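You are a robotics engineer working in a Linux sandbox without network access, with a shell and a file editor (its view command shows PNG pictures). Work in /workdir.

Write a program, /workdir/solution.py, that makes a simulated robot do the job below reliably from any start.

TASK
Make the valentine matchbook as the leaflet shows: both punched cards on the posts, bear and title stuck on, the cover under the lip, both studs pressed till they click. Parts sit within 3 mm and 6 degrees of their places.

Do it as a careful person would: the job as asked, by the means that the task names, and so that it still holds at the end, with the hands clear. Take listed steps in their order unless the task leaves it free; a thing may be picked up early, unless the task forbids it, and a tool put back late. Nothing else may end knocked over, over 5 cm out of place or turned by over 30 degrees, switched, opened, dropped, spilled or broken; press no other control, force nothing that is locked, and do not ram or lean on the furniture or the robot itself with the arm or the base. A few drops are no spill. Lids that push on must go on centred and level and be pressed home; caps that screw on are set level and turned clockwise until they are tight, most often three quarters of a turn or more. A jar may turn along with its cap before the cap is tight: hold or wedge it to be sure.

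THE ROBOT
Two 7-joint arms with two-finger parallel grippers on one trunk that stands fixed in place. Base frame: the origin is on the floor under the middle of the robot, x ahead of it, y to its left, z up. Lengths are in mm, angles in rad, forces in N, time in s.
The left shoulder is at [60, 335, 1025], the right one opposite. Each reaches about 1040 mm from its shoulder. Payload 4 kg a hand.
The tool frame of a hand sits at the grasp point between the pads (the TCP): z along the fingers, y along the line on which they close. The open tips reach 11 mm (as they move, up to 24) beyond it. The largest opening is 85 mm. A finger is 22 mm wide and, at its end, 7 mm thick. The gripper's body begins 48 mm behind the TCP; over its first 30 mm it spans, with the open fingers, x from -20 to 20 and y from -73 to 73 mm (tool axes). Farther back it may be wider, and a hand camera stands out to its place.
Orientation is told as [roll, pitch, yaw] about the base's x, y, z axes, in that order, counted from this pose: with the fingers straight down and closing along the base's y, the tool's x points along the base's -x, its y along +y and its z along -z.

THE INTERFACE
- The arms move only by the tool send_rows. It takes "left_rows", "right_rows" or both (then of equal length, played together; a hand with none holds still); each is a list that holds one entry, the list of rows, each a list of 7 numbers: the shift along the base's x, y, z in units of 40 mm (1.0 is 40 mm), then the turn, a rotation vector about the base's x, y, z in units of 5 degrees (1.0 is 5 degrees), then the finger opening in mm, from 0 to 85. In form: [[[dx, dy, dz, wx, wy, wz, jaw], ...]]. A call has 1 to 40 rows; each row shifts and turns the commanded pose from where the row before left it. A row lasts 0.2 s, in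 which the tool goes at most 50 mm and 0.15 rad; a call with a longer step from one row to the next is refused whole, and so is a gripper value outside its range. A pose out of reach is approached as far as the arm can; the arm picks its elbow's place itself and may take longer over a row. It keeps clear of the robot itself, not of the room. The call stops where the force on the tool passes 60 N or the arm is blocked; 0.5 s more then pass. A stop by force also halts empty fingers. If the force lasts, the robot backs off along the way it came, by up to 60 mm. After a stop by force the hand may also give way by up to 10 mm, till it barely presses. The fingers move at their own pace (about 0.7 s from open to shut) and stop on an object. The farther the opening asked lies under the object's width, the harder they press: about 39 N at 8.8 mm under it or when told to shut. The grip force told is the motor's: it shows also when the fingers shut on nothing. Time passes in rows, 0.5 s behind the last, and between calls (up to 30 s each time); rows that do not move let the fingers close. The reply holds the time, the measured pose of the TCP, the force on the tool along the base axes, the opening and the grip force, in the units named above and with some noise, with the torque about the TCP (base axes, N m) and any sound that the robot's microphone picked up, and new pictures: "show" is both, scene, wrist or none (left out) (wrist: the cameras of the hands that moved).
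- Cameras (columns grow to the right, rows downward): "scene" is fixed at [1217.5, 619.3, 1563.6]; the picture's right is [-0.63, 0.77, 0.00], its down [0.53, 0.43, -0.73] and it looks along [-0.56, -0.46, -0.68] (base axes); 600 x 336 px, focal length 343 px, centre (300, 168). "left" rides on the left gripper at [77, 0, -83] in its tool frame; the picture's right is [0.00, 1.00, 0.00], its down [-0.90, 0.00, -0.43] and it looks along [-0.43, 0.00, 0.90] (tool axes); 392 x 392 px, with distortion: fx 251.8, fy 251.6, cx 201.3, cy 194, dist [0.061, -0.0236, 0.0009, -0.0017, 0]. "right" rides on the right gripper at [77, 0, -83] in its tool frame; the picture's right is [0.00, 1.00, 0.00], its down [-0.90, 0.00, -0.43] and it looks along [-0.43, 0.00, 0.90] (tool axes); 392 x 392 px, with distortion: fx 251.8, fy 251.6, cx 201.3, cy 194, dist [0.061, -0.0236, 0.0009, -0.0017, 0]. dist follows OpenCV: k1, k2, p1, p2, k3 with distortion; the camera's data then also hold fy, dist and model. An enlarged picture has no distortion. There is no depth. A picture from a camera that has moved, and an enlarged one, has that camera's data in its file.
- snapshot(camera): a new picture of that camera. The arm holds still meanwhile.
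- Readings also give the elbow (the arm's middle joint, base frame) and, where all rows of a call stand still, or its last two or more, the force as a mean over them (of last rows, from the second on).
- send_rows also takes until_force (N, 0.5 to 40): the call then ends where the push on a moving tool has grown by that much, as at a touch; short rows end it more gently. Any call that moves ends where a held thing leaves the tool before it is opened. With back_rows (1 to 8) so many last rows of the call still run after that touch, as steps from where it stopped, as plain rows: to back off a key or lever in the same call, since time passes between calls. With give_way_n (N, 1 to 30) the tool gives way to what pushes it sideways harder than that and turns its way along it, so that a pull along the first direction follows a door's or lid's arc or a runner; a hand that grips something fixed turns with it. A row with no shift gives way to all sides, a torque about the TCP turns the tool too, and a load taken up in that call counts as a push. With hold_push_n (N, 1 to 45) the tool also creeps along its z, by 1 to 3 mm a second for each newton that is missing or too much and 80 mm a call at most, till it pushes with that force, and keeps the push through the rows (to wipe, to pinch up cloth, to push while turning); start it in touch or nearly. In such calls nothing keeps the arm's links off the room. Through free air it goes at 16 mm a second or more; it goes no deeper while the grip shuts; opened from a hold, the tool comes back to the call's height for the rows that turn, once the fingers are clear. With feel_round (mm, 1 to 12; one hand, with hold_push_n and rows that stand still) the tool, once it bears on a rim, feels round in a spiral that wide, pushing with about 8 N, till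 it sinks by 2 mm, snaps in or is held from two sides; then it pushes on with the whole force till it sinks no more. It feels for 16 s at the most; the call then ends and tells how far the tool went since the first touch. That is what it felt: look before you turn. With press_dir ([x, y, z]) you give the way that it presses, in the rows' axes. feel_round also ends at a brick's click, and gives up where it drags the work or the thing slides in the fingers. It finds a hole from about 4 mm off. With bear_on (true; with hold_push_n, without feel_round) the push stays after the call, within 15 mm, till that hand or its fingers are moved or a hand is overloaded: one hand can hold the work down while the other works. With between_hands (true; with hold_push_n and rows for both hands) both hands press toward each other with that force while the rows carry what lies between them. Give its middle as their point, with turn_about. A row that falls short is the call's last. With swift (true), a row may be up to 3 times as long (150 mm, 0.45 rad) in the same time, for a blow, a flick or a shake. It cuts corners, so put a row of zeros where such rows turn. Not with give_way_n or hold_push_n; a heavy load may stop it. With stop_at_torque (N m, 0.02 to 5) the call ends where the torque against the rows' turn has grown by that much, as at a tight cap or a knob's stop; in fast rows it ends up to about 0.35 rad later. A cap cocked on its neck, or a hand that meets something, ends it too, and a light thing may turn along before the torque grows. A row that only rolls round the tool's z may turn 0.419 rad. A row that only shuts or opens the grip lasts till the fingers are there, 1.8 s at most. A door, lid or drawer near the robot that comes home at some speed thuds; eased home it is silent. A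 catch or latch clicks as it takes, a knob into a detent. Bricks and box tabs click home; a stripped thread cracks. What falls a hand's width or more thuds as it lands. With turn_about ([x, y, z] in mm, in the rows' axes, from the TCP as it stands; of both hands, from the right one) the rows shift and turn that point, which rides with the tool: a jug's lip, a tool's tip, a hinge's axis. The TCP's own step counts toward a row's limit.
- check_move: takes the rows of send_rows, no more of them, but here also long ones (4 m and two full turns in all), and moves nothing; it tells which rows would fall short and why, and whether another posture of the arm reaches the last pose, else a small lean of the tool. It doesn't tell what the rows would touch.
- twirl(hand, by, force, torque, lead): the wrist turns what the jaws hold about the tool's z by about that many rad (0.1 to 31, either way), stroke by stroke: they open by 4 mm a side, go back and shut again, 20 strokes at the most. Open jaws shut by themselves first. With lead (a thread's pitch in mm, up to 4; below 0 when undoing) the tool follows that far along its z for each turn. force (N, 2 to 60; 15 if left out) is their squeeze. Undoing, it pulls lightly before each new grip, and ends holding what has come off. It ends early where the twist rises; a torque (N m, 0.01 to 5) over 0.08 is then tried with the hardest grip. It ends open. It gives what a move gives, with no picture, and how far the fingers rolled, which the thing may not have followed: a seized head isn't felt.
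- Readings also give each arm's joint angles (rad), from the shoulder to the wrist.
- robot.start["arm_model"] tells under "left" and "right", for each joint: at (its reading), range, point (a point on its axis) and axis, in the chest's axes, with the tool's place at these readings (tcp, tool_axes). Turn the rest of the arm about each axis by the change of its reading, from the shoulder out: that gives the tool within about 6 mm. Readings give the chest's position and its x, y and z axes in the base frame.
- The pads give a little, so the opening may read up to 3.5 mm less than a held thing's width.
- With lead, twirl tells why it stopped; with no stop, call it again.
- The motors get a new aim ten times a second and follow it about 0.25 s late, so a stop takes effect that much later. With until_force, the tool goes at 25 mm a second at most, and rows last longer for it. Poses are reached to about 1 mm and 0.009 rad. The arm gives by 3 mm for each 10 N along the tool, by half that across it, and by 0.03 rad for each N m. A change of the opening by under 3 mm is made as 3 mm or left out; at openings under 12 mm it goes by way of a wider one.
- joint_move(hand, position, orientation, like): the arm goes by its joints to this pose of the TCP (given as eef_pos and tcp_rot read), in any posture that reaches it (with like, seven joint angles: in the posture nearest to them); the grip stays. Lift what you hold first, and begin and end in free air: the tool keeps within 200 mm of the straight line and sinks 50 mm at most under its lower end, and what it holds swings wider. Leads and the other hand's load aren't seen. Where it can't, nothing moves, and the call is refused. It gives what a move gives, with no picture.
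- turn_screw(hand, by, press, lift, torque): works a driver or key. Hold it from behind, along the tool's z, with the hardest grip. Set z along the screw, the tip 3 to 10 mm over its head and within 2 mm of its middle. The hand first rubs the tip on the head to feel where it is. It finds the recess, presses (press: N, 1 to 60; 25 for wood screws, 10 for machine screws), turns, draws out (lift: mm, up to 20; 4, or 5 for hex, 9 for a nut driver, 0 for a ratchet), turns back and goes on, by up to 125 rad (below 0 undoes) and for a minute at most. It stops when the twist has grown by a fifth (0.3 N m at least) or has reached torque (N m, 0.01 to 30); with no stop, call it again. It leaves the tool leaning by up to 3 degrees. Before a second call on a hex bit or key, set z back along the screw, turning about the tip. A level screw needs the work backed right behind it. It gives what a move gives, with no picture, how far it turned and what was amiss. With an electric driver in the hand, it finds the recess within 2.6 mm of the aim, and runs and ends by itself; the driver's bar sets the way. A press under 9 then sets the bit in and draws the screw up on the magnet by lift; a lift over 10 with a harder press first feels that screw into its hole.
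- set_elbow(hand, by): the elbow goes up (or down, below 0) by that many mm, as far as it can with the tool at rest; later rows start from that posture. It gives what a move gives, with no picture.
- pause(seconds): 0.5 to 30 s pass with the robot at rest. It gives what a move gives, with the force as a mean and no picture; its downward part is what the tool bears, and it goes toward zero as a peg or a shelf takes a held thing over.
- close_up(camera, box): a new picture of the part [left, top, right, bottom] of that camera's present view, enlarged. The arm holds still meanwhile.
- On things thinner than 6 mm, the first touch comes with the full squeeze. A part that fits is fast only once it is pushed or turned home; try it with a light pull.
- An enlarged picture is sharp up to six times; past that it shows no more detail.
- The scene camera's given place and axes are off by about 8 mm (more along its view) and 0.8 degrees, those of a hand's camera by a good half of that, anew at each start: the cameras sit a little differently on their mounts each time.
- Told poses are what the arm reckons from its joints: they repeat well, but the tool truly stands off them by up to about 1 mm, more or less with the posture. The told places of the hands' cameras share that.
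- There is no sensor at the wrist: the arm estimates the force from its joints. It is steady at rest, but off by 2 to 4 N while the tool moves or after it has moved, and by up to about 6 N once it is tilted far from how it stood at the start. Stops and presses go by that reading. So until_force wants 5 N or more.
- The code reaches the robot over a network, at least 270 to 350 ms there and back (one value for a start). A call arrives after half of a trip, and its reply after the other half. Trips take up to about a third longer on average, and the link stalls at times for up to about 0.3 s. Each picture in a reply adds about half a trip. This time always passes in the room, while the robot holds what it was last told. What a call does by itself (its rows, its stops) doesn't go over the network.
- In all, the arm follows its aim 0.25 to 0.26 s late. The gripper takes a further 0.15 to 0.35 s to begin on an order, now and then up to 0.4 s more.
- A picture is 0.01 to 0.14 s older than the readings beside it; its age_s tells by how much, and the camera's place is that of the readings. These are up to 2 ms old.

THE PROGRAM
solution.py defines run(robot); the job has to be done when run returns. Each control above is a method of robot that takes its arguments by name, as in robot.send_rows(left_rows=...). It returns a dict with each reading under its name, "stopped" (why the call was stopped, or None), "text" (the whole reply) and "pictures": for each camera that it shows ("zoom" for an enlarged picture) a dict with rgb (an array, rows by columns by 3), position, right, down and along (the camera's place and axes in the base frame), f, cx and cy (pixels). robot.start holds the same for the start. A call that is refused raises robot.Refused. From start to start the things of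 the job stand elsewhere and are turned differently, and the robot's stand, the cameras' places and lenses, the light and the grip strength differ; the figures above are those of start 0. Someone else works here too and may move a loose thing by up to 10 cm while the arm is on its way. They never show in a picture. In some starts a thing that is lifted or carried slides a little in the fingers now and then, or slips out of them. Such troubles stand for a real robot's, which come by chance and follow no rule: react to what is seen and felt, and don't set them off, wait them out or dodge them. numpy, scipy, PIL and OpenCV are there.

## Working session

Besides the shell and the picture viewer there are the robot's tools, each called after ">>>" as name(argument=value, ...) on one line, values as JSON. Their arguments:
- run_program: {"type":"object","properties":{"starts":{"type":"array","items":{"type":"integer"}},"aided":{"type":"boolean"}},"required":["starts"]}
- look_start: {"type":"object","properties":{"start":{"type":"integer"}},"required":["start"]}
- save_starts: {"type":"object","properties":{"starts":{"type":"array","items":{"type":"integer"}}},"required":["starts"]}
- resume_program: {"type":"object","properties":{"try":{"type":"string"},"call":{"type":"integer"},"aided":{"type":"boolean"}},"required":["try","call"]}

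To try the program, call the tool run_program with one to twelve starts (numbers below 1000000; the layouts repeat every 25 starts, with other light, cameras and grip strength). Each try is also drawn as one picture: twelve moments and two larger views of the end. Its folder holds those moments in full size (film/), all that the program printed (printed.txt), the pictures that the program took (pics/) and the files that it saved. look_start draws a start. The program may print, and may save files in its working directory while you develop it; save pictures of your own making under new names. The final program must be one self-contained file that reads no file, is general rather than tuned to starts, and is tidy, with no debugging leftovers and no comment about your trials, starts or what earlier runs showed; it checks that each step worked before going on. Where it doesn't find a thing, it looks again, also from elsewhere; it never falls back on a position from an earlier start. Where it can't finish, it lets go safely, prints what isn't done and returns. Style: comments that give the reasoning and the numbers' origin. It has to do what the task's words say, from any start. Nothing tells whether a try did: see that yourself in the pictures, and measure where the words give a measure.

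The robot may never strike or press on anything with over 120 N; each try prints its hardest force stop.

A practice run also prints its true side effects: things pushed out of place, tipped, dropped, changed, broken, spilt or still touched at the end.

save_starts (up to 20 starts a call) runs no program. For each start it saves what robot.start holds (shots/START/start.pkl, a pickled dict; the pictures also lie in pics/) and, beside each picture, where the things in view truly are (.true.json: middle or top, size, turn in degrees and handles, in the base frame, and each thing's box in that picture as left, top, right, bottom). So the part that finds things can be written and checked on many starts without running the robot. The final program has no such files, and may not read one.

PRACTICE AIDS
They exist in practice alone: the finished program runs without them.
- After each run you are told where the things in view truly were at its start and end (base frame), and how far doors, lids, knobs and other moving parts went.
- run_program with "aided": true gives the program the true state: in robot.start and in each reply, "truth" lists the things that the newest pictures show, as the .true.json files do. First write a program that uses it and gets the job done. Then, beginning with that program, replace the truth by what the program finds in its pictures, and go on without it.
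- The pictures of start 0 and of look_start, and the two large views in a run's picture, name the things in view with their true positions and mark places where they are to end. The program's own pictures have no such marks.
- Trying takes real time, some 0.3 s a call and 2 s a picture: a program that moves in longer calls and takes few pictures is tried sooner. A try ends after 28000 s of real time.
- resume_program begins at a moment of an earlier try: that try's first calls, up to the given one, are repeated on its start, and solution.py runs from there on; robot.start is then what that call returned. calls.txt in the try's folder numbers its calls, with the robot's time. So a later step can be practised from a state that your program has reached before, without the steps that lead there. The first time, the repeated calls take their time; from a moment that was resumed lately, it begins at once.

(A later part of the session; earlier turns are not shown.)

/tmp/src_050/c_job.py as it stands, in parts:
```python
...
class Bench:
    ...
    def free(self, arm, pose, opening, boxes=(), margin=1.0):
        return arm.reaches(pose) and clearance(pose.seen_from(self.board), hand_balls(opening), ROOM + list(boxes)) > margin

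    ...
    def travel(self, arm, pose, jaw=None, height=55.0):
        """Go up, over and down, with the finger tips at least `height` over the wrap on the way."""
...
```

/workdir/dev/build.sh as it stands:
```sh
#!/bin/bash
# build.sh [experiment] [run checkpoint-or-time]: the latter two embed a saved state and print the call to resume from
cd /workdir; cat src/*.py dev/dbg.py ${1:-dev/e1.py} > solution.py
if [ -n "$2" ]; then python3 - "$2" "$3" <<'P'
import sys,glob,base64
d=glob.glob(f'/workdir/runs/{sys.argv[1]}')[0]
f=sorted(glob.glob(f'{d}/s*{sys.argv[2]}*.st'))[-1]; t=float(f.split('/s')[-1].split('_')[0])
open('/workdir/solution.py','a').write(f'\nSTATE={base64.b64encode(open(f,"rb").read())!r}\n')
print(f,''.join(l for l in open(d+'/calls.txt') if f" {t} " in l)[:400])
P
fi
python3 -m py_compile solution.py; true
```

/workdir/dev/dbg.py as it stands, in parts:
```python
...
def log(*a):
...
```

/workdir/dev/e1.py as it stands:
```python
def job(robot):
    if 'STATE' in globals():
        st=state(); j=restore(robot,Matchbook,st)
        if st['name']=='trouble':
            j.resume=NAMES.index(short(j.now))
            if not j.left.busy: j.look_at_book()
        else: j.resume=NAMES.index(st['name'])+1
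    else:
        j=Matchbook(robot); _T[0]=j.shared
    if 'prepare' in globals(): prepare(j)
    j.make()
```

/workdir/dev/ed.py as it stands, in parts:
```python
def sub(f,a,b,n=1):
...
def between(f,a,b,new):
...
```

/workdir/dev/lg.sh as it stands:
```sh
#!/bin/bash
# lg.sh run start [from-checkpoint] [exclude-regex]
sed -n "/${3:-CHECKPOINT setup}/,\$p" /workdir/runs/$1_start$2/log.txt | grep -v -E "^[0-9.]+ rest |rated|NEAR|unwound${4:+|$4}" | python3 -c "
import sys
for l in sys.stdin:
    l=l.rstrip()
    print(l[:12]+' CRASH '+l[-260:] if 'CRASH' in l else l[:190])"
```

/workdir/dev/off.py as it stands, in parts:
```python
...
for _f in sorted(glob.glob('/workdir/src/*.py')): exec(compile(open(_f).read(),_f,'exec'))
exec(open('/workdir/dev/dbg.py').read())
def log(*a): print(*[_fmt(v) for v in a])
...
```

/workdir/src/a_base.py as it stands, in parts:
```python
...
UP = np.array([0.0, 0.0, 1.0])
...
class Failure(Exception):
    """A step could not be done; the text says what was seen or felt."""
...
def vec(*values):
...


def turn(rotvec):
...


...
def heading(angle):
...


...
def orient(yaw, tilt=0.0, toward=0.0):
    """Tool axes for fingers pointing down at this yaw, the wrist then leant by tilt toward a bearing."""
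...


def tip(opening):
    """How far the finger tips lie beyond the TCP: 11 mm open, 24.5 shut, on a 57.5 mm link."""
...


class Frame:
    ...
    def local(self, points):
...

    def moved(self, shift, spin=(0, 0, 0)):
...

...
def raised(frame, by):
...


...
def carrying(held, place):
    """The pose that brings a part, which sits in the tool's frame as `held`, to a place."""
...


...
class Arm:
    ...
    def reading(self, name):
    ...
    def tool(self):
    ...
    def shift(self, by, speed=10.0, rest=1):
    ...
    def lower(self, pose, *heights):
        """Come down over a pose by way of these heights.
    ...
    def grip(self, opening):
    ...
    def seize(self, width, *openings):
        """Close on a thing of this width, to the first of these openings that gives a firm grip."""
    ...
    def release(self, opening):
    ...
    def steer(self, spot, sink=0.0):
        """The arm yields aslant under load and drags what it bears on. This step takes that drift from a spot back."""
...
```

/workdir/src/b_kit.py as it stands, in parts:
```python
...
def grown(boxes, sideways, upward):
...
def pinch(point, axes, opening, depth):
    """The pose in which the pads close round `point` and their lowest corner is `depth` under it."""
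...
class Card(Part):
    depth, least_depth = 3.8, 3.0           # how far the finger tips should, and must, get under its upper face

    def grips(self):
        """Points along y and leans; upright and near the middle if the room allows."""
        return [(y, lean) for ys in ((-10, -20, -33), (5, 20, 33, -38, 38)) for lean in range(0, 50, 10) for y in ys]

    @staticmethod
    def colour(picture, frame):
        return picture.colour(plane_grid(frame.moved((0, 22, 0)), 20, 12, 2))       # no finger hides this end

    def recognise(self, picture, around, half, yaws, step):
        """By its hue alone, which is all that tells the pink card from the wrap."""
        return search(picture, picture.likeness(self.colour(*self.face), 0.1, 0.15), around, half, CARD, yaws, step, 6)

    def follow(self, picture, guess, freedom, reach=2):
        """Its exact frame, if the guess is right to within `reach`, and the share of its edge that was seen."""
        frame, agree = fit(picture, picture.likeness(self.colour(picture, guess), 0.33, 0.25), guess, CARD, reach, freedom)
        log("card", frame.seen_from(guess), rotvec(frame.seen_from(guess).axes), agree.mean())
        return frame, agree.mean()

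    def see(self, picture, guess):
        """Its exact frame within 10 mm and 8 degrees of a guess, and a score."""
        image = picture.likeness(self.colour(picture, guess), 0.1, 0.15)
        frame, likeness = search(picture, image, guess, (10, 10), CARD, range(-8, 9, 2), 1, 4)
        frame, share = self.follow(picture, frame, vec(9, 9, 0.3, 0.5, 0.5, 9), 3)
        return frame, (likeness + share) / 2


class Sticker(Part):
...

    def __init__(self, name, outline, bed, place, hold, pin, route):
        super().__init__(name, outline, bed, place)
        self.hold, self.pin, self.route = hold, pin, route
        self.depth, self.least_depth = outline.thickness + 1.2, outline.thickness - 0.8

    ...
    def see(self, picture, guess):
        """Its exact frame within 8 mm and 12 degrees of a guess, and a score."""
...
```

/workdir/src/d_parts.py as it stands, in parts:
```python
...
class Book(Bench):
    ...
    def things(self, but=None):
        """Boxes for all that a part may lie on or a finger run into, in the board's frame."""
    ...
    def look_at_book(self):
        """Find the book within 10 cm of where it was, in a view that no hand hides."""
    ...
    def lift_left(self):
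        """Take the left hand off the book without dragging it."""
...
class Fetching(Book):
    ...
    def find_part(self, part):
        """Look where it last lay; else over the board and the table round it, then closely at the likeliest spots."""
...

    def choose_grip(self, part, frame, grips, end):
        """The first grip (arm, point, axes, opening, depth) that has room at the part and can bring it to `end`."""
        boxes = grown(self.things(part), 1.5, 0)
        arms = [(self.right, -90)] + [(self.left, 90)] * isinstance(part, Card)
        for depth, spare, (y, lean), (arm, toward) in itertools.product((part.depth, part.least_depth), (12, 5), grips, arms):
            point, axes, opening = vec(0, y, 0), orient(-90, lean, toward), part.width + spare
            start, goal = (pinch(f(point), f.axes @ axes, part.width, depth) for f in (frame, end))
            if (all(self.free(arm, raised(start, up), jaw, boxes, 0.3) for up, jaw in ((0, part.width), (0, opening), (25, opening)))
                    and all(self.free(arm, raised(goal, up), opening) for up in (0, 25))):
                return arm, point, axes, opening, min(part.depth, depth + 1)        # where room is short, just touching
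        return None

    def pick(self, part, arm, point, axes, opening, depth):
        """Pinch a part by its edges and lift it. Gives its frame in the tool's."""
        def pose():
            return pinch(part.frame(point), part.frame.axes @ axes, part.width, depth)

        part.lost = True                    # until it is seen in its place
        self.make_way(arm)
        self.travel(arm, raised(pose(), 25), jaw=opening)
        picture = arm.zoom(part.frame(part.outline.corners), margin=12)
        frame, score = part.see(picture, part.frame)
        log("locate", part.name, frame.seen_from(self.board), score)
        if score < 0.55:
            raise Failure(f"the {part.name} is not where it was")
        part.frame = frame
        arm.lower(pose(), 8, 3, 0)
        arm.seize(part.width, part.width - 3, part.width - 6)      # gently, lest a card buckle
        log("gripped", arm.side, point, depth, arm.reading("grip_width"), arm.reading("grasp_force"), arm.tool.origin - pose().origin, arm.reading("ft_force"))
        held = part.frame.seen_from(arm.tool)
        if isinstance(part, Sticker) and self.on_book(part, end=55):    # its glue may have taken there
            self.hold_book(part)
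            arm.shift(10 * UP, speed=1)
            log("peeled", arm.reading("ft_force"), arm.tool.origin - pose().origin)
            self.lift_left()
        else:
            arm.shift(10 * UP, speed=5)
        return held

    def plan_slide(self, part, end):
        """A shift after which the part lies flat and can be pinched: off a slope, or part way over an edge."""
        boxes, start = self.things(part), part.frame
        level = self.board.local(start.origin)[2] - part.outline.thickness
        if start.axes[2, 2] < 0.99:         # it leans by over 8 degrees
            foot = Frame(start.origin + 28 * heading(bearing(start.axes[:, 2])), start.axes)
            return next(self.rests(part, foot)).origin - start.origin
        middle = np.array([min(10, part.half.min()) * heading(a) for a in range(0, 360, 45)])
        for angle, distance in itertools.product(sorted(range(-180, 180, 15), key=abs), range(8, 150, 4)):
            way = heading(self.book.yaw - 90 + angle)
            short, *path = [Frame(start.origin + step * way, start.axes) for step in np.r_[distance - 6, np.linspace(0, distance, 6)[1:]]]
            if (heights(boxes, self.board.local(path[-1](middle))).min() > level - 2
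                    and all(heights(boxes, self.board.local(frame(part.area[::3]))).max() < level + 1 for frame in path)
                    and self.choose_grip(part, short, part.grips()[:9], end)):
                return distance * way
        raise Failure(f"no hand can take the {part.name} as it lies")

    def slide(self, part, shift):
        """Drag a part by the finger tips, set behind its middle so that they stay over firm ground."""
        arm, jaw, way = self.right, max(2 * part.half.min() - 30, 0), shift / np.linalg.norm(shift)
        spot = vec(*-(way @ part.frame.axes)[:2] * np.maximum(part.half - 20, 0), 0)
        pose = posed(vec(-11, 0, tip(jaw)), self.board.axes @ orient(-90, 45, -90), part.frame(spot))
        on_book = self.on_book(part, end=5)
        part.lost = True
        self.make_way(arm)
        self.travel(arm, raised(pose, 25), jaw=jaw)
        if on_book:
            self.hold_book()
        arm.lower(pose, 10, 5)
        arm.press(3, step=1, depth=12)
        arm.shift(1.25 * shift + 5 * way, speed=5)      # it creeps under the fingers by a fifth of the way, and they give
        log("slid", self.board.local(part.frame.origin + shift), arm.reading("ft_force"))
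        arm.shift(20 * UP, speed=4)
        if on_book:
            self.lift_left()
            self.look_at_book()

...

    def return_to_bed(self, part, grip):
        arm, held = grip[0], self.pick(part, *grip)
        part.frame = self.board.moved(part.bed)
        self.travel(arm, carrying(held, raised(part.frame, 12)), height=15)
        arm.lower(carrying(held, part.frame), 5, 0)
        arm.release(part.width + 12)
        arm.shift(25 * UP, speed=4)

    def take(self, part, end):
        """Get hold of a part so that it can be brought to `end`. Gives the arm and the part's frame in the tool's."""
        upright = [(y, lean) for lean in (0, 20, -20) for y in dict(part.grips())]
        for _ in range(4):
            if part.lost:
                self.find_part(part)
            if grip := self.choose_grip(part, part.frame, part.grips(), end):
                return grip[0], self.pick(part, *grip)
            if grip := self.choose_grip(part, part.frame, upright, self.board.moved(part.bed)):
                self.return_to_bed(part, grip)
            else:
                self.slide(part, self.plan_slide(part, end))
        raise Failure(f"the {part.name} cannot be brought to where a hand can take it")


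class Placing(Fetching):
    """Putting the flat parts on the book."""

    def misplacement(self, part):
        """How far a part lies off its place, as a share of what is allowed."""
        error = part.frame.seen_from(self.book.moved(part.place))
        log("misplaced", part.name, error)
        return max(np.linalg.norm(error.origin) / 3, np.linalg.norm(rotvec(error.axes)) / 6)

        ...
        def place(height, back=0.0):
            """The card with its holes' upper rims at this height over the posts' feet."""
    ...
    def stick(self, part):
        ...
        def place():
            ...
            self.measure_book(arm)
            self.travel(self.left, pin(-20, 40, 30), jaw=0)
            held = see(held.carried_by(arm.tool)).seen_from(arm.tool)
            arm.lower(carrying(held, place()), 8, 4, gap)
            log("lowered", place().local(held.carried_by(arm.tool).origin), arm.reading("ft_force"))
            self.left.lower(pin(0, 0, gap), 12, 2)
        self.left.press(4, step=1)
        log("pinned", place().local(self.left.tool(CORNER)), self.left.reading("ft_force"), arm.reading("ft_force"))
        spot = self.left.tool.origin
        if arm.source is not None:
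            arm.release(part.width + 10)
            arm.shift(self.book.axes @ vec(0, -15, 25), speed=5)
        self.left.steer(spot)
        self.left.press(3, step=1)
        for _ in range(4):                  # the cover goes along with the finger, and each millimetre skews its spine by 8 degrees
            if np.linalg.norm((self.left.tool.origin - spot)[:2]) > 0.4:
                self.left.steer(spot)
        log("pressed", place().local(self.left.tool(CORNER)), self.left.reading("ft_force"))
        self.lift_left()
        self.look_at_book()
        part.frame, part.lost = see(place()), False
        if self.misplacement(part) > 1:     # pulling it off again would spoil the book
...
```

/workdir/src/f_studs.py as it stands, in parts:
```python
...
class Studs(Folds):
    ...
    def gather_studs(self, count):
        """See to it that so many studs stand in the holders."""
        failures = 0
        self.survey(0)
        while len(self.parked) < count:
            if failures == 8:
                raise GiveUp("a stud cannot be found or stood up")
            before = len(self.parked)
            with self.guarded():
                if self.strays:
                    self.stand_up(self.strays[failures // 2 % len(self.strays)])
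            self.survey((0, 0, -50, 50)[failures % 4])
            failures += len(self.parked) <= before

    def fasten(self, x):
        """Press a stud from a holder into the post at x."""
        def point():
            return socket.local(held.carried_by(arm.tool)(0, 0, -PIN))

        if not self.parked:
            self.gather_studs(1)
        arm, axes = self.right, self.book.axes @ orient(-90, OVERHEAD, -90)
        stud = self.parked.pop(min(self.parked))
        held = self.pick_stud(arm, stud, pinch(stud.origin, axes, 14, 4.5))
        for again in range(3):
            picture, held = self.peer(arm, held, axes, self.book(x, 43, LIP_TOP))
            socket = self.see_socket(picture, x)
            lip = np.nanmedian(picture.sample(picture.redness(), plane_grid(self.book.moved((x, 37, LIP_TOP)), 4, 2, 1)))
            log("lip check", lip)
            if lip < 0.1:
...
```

```bash
cd /workdir; sed -i "s|^exec(open('/workdir/dev/dbg.py').read())|exec(open('/workdir/dev/dbg.py').read()); del print|" dev/off.py; python3 /tmp/t.py 2>&1 | cut -c1-200
```

```text
start63 1017.8 [ -43. -266.    1.] ['no [-58. 176.] 0.65', 'no [ 2. 38.] 0.57', 'no [   2. -110.] 0.55', 'HIT [ -44. -268.] 0.87']
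start63 1069.6 [ -43. -266.    1.] ['no [-58. 170.] 0.67', 'no [ 2. 38.] 0.59', 'no [   2. -110.] 0.55', 'HIT [ -44. -268.] 0.86']
start63 1120.0 [ -43. -266.    1.] ['no [-58. 178.] 0.65', 'no [ 2. 40.] 0.58', 'no [  -4. -110.] 0.55', 'HIT [ -44. -268.] 0.87']
start63 1171.6 [ -43. -266.    1.] ['no [-58. 176.] 0.66', 'no [ 2. 40.] 0.58', 'no [-110.  -48.] 0.54', 'HIT [ -44. -268.] 0.86']
start63 1225.6 [ -43. -266.    1.] ['no [-58. 176.] 0.64', 'no [ 4. 38.] 0.58', 'no [-110.  -50.] 0.57', 'HIT [ -44. -268.] 0.87']
start65 937.6 [ -1. -67.   0.] ['no [-60. 176.] 0.69', 'no [ 2. 44.] 0.59', 'HIT [ -2. -68.] 0.87', 'no [  40. -238.] 0.58']
start65 986.3 [  3. -31.   8.] ['no [-60. 176.] 0.66', 'HIT [  2. -36.] 0.86', 'HIT [  2. -30.] 0.86', 'no [  42. -236.] 0.58']
start66 934.6 [ -11. -227.   -9.] ['no [-60. 176.] 0.66', 'no [-4. 44.] 0.59', 'no [ 20. -86.] 0.58', 'HIT [ -12. -228.] 0.90']
start67 1059.0 [ -2. -93.   1.] ['no [-60. 176.] 0.66', 'no [ 2. 42.] 0.58', 'HIT [ -4. -94.] 0.87', 'no [  40. -236.] 0.59']
start67 1109.2 [ -1. -34.   9.] ['no [-58. 176.] 0.62', 'HIT [ -2. -40.] 0.88', 'HIT [ -2. -34.] 0.88', 'no [  40. -236.] 0.58']
start67 1153.5 [ -1. -34.   9.] ['no [-58. 172.] 0.64', 'HIT [ -2. -40.] 0.88', 'HIT [ -2. -34.] 0.88', 'no [  40. -236.] 0.58']
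start67 1197.3 [ -1. -34.   9.] ['no [-60. 178.] 0.66', 'HIT [ -2. -40.] 0.88', 'HIT [ -2. -34.] 0.88', 'no [  40. -236.] 0.58']
start67 1242.2 [ -1. -34.   9.] ['no [-58. 176.] 0.66', 'HIT [ -2. -40.] 0.88', 'HIT [ -2. -34.] 0.88', 'no [  40. -236.] 0.60']
start69 1036.3 [ -12. -266.  -10.] ['no [-58. 178.] 0.66', 'no [-0. 44.] 0.58', 'no [-24. -86.] 0.55', 'HIT [ -12. -266.] 0.91']
start50 98.4 old [-60.21, -264.3, 3.24] 0.93 0.97 new [ -60.2 -264.3    3.2] 0.92 0.96
start51 97.9 old [-59.0, -264.87, 3.34] 0.94 0.97 new [ -59.  -264.9    3.3] 0.93 0.96
start52 99.4 old [-59.74, -264.7, 3.26] 0.94 0.97 new [ -59.7 -264.7    3.3] 0.93 0.96
start53 100.2 old [-60.49, -264.17, 3.18] 0.93 0.97 new [ -60.5 -264.2    3.2] 0.93 0.97
start54 102.6 old [-59.12, -264.98, 3.2] 0.95 0.97 new [ -59.1 -265.     3.2] 0.93 0.96
start55 102.6 old [-59.34, -264.92, 3.12] 0.94 0.97 new [ -59.3 -264.9    3.1] 0.93 0.96
start56 113.2 old [-60.1, -264.64, 3.11] 0.92 0.96 new [ -60.1 -264.6    3.1] 0.93 0.97
start57 102.1 old [-58.48, -265.17, 3.21] 0.94 0.97 new [ -58.5 -265.2    3.2] 0.93 0.96
start58 113.9 old [-58.74, -265.0, 3.16] 0.93 0.97 new [ -58.7 -265.     3.2] 0.93 0.96
start59 97.3 old [-59.15, -264.97, 3.03] 0.94 0.97 new [ -59.1 -265.     3. ] 0.93 0.96
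start60 103.4 old [-60.09, -264.57, 3.22] 0.93 0.96 new [ -60.1 -264.6    3.2] 0.92 0.96
start61 105.8 old [-59.92, -264.94, 3.28] 0.95 0.97 new [ -59.9 -264.9    3.3] 0.93 0.96
start62 103.5 old [-59.96, -264.57, 3.2] 0.92 0.96 new [ -60.  -264.6    3.2] 0.93 0.96
start63 112.2 old [-60.3, -264.62, 3.21] 0.93 0.96 new [ -60.3 -264.6    3.2] 0.93 0.96
start63 999.9 old [-42.04, -265.97, 1.82] 0.30 0.97 new [ -42. -266.    2.] 0.81 0.93
start63 1028.9 old [3.27, 55.58, 1.0] 0.25 0.20 new [ 8.3 38.6 19. ] 0.46 0.18
start63 1034.6 old [43.0, 180.0, 3.0] 0.30 0.22 new [ 23.2 158.8   3. ] 0.31 0.08
start63 1080.5 old [3.77, 55.56, 1.0] 0.25 0.20 new [ 0.8 36.1 19. ] 0.46 0.07
start64 105.7 old [-59.47, -264.82, 3.13] 0.94 0.97 new [ -59.5 -264.8    3.1] 0.93 0.96
start65 102.8 old [-59.59, -264.92, 3.18] 0.94 0.97 new [ -59.6 -264.9    3.2] 0.93 0.96
start65 920.6 old [-69.59, -264.92, 3.0] 0.26 0.20 new [ -67.5 -264.8    3. ] 0.49 0.18
start65 941.3 old [-1.0, -66.5, 1.0] 0.82 0.92 new [ -1.  -66.5   1. ] 0.90 0.92
start65 971.2 old [3.01, -65.42, 1.0] 0.23 0.19 new [  3.  -64.9   1. ] 0.36 0.20
start65 990.3 old [2.5, -31.0, 9.3] 0.54 0.92 new [  2.5 -31.    9.3] 0.80 0.92
start66 95.7 old [-60.71, -264.91, 3.34] 0.94 0.97 new [ -60.7 -264.9    3.3] 0.93 0.96
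start66 916.2 old [-69.4, -264.41, 4.76] 0.26 0.22 new [ -71.8 -264.8    3. ] 0.50 0.21
start66 937.9 old [-11.0, -226.5, -9.0] 0.77 0.97 new [ -11.  -226.5   -9. ] 0.88 0.97
start66 1171.0 old [-10.5, -226.5, -9.0] 0.94 0.93 new [ -10.5 -226.5   -9. ] 0.88 0.93
start67 100.2 old [-60.83, -264.07, 3.07] 0.93 0.97 new [ -60.8 -264.1    3.1] 0.93 0.96
start67 1041.5 old [-70.83, -264.57, 3.0] 0.26 0.19 new [ -70.7 -264.4    3. ] 0.47 0.19
start67 1062.7 old [-3.0, -94.0, 1.0] 0.89 0.92 new [ -3. -94.   1.] 0.91 0.92
start67 1094.0 old [2.5, -109.5, 1.0] 0.22 0.16 new [ -14.  -111.5    1. ] 0.54 0.17
start67 1112.9 old [-99.68, -142.31, -9.0] 0.20 0.16 new [ -94.9 -161.8   -5.5] 0.28 0.13
start67 1117.3 old [-116.0, -259.5, -17.0] 0.27 0.21 new [-131.4 -272.6  -12.8] 0.05 0.03
start67 1157.2 old [-92.68, -159.53, -9.0] 0.21 0.17 new [ -81.5 -162.4   -0.5] 0.32 0.04
start67 1182.1 old [3.0, -111.5, 1.0] 0.20 0.16 new [ -14.  -111.5    1. ] 0.55 0.17
start67 1245.9 old [-100.07, -142.33, -9.0] 0.20 0.16 new [ -94.9 -160.9   -5.5] 0.28 0.13
start68 98.0 old [-60.13, -264.44, 3.2] 0.91 0.95 new [ -60.1 -264.4    3.2] 0.93 0.96
start69 99.7 old [-61.24, -264.17, 3.07] 0.93 0.96 new [ -61.2 -264.2    3.1] 0.93 0.96
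start69 1018.9 old [-71.24, -263.17, 3.0] 0.27 0.20 new [ -44.2 -263.6    3. ] 0.28 0.22
start69 1039.5 old [-12.5, -265.0, -9.0] 0.71 0.93 new [ -12.5 -265.    -9. ] 0.88 0.93
```

```bash
cd /workdir; for r in runs/04[4-9]* runs/05[04]*; do [ -f $r/log.txt ] && grep -E "found (bear|title)|slid|peeled|gripped|found (blue|pink)" $r/log.txt | grep -B1 -A2 slid | grep -A2 -B0 -E "found (bear|title)" | head -6 | cut -c1-110 | sed "s|^|$(basename $r) |"; done | head -40; dev/lg.sh 054 63 'forced drop bear' 'book|TRUE wrap' | head -16;  dev/lg.sh 054 64 'forced drop bear' 'book|TRUE wrap' | head -16
```

```text
054_start66 937.9 found title <[-11.0, -226.5, -9.0] y0.00 t0.0> [0.0, 0.0, -0.0] 0.77 0.97
054_start66 964.2 slid [-28.51, -292.21, -9.0] [0.3, 2.4, -0.8]
054_start66 970.8 found title <[-11.0, -226.5, -9.0] y0.00 t0.0> [0.0, 0.0, 0.0] 0.96 0.95
054_start66 994.8 slid [-28.51, -292.21, -9.0] [0.9, 0.7, -0.3]
054_start66 1001.3 found title <[-11.0, -226.0, -9.0] y0.00 t0.0> [0.0, 0.0, 0.0] 0.94 0.94
054_start66 1027.3 slid [-28.51, -291.71, -9.0] [0.7, 0.2, 0.1]
054_start69 1039.5 found title <[-12.5, -265.0, -9.0] y-0.00 t0.0> [0.0, 0.0, 0.0] 0.71 0.93
054_start69 1061.8 slid [-19.83, -292.02, -9.0] [-2.5, -0.4, -3.0]
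054_start69 1068.3 found title <[-12.5, -265.0, -9.0] y-0.00 t0.0> [0.0, 0.0, 0.0] 0.95 0.93
054_start69 1094.0 slid [-19.83, -292.02, -9.0] [-1.2, -1.0, -1.9]
054_start69 1100.5 found title <[-12.5, -265.0, -9.0] y-0.00 t0.0> [0.0, 0.0, 0.0] 0.96 0.95
054_start69 1124.4 slid [-19.83, -292.02, -9.0] [-3.3, -0.2, -3.2]
458.0 TROUBLE forced drop bear 0.52
458.0    TRUE bear sticker:[640, 74, 766] y-179.0 t12 | blue card:[640, -28, 770] y-179.0 t0 | pink card:[640, -28, 771] y-179.0 t0 | title sticker:[580, -295, 771] y180.0 t0
470.4 found bear <[-55.73, 162.76, 4.05] y23.23 t48.2> [17.18, 45.07, -7.2] 0.16 0.17
470.4    TRUE bear sticker:[640, 74, 766] y-179.0 t12
486.1 spotted bear [2.0, 104.0] 0.73 [0.0, 104.0] 0.78 [-76.0, -158.0] 0.38 [-56.0, -266.0] 0.47
490.7 found bear <[0.47, 104.47, -2.07] y0.51 t11.7> [-11.42, 2.39, 0.24] 0.82 0.94
490.7    TRUE bear sticker:[640, 74, 766] y-179.0 t12
490.7 misplaced bear <[1.24, 112.15, -6.87] y0.07 t11.7>
497.5 locate bear <[0.46, 104.96, -2.17] y0.51 t11.7> 0.96
505.9 gripped right [0.0, -8.0, 0.0] 3.60 24.90 18.30 [-0.0, -0.25, 0.23] [1.9, -0.6, 1.2]
521.5 lowered [-0.08, -0.11, 2.2] [1.1, 0.2, 1.0]
533.7 pinned [0.7, 16.87, 0.5] [-1.3, 1.4, 3.1] [2.2, -0.7, 0.0]
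544.5 pressed [0.9, 16.48, 0.49] [-2.5, 2.6, 7.3]
557.5 misplaced bear <[0.5, -0.0, 0.0] y-0.00 t0.0>
557.5 CHECKPOINT bear
557.5    TRUE bear sticker:[641, -39, 773] y180.0 t0 | blue card:[641, -29, 770] y-179.0 t0 | pink card:[640, -29, 771] y-179.0 t0
438.5 TROUBLE forced drop bear 0.79
438.5    TRUE bear sticker:[689, -94, 773] y180.0 t0 | blue card:[690, -128, 770] y180.0 t0 | pink card:[690, -127, 771] y-180.0 t0 | title sticker:[630, -395, 771] y-180.0 t0
451.3 found bear <[-55.21, 162.74, 3.11] y21.90 t50.2> [13.15, 48.47, -5.95] 0.17 0.17
451.3    TRUE bear sticker:[689, -94, 773] y180.0 t0
466.8 spotted bear [34.0, 178.0] 0.36 [2.0, 36.0] 0.68 [-74.0, -158.0] 0.36 [-60.0, -264.0] 0.50
471.1 found bear <[0.5, 36.0, 4.8] y0.75 t0.0> [0.0, 0.0, 0.0] 0.71 0.94
471.1    TRUE bear sticker:[689, -94, 773] y180.0 t0
471.1 misplaced bear <[-0.77, 42.88, 0.0] y0.80 t0.0>
477.2 locate bear <[-0.01, 36.49, 4.8] y0.75 t0.0> 0.94
485.8 gripped right [0.0, -8.0, 0.0] 2.60 24.80 18.70 [0.32, 0.58, 0.17] [2.2, 0.8, -1.1]
505.7 peeled [2.2, 1.5, -1.8] [0.42, 0.08, 9.77]
521.2 lowered [0.26, -0.03, 1.53] [1.1, 0.6, -0.7]
535.5 pinned [0.32, 16.75, -0.09] [-0.3, 2.2, 7.0] [2.2, -0.6, -2.1]
550.8 pressed [0.53, 16.31, -0.2] [0.6, -0.4, 9.1]
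564.3 misplaced bear <[0.5, -0.5, 0.0] y-0.75 t0.0>
564.3 CHECKPOINT bear
```

```bash
cd /workdir; python3 - <<'P'
import sys; sys.path.insert(0,'dev')
from ed import *
between('d','    def choose_grip(','        """Pinch a part by its edges','''    def choose_grip(self, part, frame, grips, end, spin=0):
        """The first grip (arm, point, axes, width, opening, depth) that has room at the part and can bring it to `end`.

        The fingers close across the part's x, or across its y if the grip is spun by a quarter turn.
        """
        boxes, spun, width = grown(self.things(part), 1.5, 0), turn(spin * UP), 2 * part.half[int(spin != 0)]
        arms = [(self.right, -90)] + [(self.left, 90)] * isinstance(part, Card)
        for depth, spare, (y, lean), (arm, toward) in itertools.product((part.depth, part.least_depth), (12, 5), grips, arms):
            point, axes, opening = spun @ vec(0, y, 0), spun @ orient(-90, lean, toward), width + spare
            start, goal = (pinch(f(point), f.axes @ axes, width, depth) for f in (frame, end))
            if (all(self.free(arm, raised(start, up), jaw, boxes, 0.3) for up, jaw in ((0, width), (0, opening), (25, opening)))
                    and all(self.free(arm, raised(goal, up), opening) for up in (0, 25))):
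                return arm, point, axes, width, opening, min(part.depth, depth + 1)     # where room is short, just touching
        return None

    def pick(self, part, arm, point, axes, width, opening, depth):
''')
sub('d','part.frame.axes @ axes, part.width, depth)','part.frame.axes @ axes, width, depth)')
sub('d','arm.seize(part.width, part.width - 3, part.width - 6)      # gently','arm.seize(width, width - 3, width - 6)          # gently')
between('d','    def return_to_bed(','class Placing','''    def return_to_bed(self, part, grip):
        arm, held = grip[0], self.pick(part, *grip)
        part.frame = self.board.moved(part.bed)
        self.travel(arm, carrying(held, raised(part.frame, 12)), height=15)
        arm.lower(carrying(held, part.frame), 5, 0)
        arm.release(arm.reading("grip_width") + 12)
        arm.shift(25 * UP, speed=4)

    def take(self, part, end):
        """Get hold of a part so that it can be brought to `end`. Gives the arm and the part's frame in the tool's.

        If it lies badly, any grip will do to put it back on its bed. A card can be slid, too; a sticker clings.
        """
        upright, bed = [(y, lean) for lean in (0, 20, -20) for y in part.spots], self.board.moved(part.bed)
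        for _ in range(4):
            if part.lost:
                self.find_part(part)
            if grip := self.choose_grip(part, part.frame, part.grips(), end):
                return grip[0], self.pick(part, *grip)
            if grip := next(filter(None, (self.choose_grip(part, part.frame, upright, bed, spin) for spin in part.spins)), None):
                self.return_to_bed(part, grip)
            elif isinstance(part, Card):
                self.slide(part, self.plan_slide(part, end))
        raise Failure(f"the {part.name} cannot be brought to where a hand can take it")


''')
between('b','    depth, least_depth = 3.8','    @staticmethod\n    def colour','''    depth, least_depth = 3.8, 3.0           # how far the finger tips should, and must, get under its upper face
    spots, spins = (-10, -20, -33, 5, 20, 33, -38, 38), (0,)        # where and which way it can be pinched

    def grips(self):
        """Points along y and leans; upright and near the middle if the room allows."""
        return [(y, lean) for ys in (self.spots[:3], self.spots[3:]) for lean in range(0, 50, 10) for y in ys]

''')
sub('b','''    def __init__(self, name, outline, bed, place, hold, pin, route):''','''    spots, spins = (0, -8, 8), (0, 90, -90)

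    def __init__(self, name, outline, bed, place, hold, pin, route):''')
sub('d','''        arm, jaw, way = self.right, max(2 * part.half.min() - 30, 0), shift / np.linalg.norm(shift)
        spot = vec(*-(way @ part.frame.axes)[:2] * np.maximum(part.half - 20, 0), 0)''','''        arm, jaw, way = self.right, 28, shift / np.linalg.norm(shift)
        spot = vec(*-(way @ part.frame.axes)[:2] * (part.half - 20), 0)''')
sub('d','min(10, part.half.min()) * heading(a)','10 * heading(a)')
sub('d','"""Drag a part by the finger tips','"""Drag a card by the finger tips')
sub('d','"""A shift after which the part lies flat','"""A shift after which a card lies flat')
# stripper
sub('d','''        spot = self.left.tool.origin
        if arm.source is not None:
            arm.release(part.width + 10)
            arm.shift(self.book.axes @ vec(0, -15, 25), speed=5)
        self.left.steer(spot)
''','''        spot, holding = self.left.tool.origin, arm.source is not None
        if holding:                         # the open fingers keep the book down, should the sticker cling to the left one
            arm.release(part.width + 7)
            arm.shift(-1.5 * UP, speed=1)
        self.left.steer(spot)
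''')
sub('d','''        self.lift_left()
        self.look_at_book()
        part.frame, part.lost = see(place()), False''','''        self.lift_left()
        log("stripper", arm.reading("ft_force"), place().local(arm.tool(-11, 0, tip(arm.jaw))))
        if holding:
            arm.shift(self.book.axes @ vec(0, -10, 25), speed=5)
        self.look_at_book()
        part.frame, part.lost = see(place()), False''')
# survey before going on
sub('f','''            if failures == 8:
                raise''','''            if failures >= 4 and self.parked and self.left.busy:     # it may lie under that hand, which the other stud sets free
                return
            if failures == 8:
                raise''')
sub('f','''        if not self.parked:
            self.gather_studs(1)
''','''        if len(self.parked) + len(self.fastened) < 2:       # one has fallen, and may lie in the way
            self.gather_studs(2 - len(self.fastened))
''')
P
grep -n "class Sticker" -A8 src/b_kit.py; dev/build.sh dev/e1.py 054_start66 0902.2_trouble
```

```text
169:class Sticker(Part):
170-    """It is pinched at `hold` along y and pinned down at `pin`. It is thick enough to be taken off a bare top.
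171-
172-    Its route from the bed does not run along any edge, over which it could tumble glue side up if it fell.
173-    """
174-
175-    spots, spins = (0, -8, 8), (0, 90, -90)
176-
177-    def __init__(self, name, outline, bed, place, hold, pin, route):Traceback (most recent call last):
  File "<stdin>", line 3, in <module>
IndexError: list index out of range
```

```bash
cd /workdir; ls runs/054_start66/*.st runs/054_start63/*.st runs/054_start68/*.st runs/054_start64/*.st  runs/054_start62/*.st | sed 's/.*start//' | tr '\n' ' '; dev/build.sh dev/e1.py 054_start66 090
```

```text
62/s0099.8_setup.st 62/s0115.0_parts.st 62/s0154.8_trouble.st 62/s0346.2_parked.st 62/s0380.0_trouble.st 62/s0445.2_blue.st 62/s0465.4_trouble.st 62/s0657.3_pink.st 62/s0734.5_bear.st 62/s0820.2_cover.st 62/s0872.0_folded.st 62/s0892.5_trouble.st 62/s0923.6_trouble.st 62/s0982.1_trouble.st 62/s1040.6_trouble.st 62/s1099.7_trouble.st 62/s1159.1_trouble.st 63/s0108.6_setup.st 63/s0123.7_parts.st 63/s0161.9_trouble.st 63/s0337.7_parked.st 63/s0379.6_blue.st 63/s0437.4_pink.st 63/s0460.8_trouble.st 63/s0557.5_bear.st 63/s0645.1_cover.st 63/s0695.2_folded.st 63/s0715.4_trouble.st 63/s0766.7_stud1.st 63/s0810.0_trouble.st 63/s0966.6_stud2.st 63/s0988.3_trouble.st 63/s1039.4_trouble.st 63/s1091.2_trouble.st 63/s1141.6_trouble.st 63/s1194.0_trouble.st 63/s1247.2_trouble.st 64/s0101.7_setup.st 64/s0117.1_parts.st 64/s0158.1_trouble.st 64/s0174.8_trouble.st 64/s0349.9_parked.st 64/s0382.7_blue.st 64/s0415.3_pink.st 64/s0441.3_trouble.st 64/s0564.3_bear.st 64/s0661.3_cover.st 64/s0712.9_folded.st 64/s0735.3_trouble.st 64/s0786.9_trouble.st 64/s0844.4_trouble.st 64/s0903.7_trouble.st 64/s0962.6_trouble.st 64/s1020.8_trouble.st 66/s0092.0_setup.st 66/s0107.0_parts.st 66/s0148.1_trouble.st 66/s0282.2_parked.st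 66/s0323.8_trouble.st 66/s0387.7_blue.st 66/s0420.3_pink.st 66/s0490.7_bear.st 66/s0576.2_cover.st 66/s0625.7_folded.st 66/s0645.4_trouble.st 66/s0696.6_stud1.st 66/s0740.9_trouble.st 66/s0882.7_stud2.st 66/s0905.0_trouble.st 66/s1063.3_trouble.st 66/s1198.3_trouble.st 66/s1335.3_trouble.st 66/s1473.8_trouble.st 66/s1610.3_trouble.st 68/s0094.3_setup.st 68/s0109.5_parts.st 68/s0145.9_trouble.st 68/s0279.5_parked.st 68/s0334.0_blue.st 68/s0361.8_trouble.st 68/s0417.0_pink.st 68/s0438.8_trouble.st 68/s0536.9_trouble.st 68/s0583.6_trouble.st 68/s0628.8_trouble.st 68/s0673.7_trouble.st 68/s0712.4_trouble.st /workdir/runs/054_start66/s0905.0_trouble.st 456 905.0 s send_rows
```

```bash
cd /workdir; ls; ls src dev; wc -l src/*.py; ls runs | tail -30
```

```text
__pycache__
dev
pics
runs
shots
solution.py
src
start0
dev:
base.py
bench.py
build.sh
dbg.py
drop.py
e1.py
e2.py
e3.py
e4.py
e5.py
e6.py
ed.py
final.py
hh.py
last.sh
lay.py
leaf34.png
lg.sh
mc_stud.py
mont.py
off.py
pt.py
sm.sh
stitch.py
t_hunt.py
t_insp.py
t_socket.py
t_stud.py
util.py

src:
a_base.py
b_kit.py
c_job.py
d_parts.py
e_folds.py
f_studs.py
g_main.py
  464 src/a_base.py
  206 src/b_kit.py
  155 src/c_job.py
  377 src/d_parts.py
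   98 src/e_folds.py
  358 src/f_studs.py
   80 src/g_main.py
 1738 total
048_start36
049_start12
049_start19
049_start2
049_start36
049_start5
049_start9
050_start19
051_start50
051_start51
051_start52
051_start53
051_start54
051_start55
051_start56
051_start57
051_start58
051_start59
051_start60
051_start61
052_start52
053_start52
054_start62
054_start63
054_start64
054_start65
054_start66
054_start67
054_start68
054_start69
```

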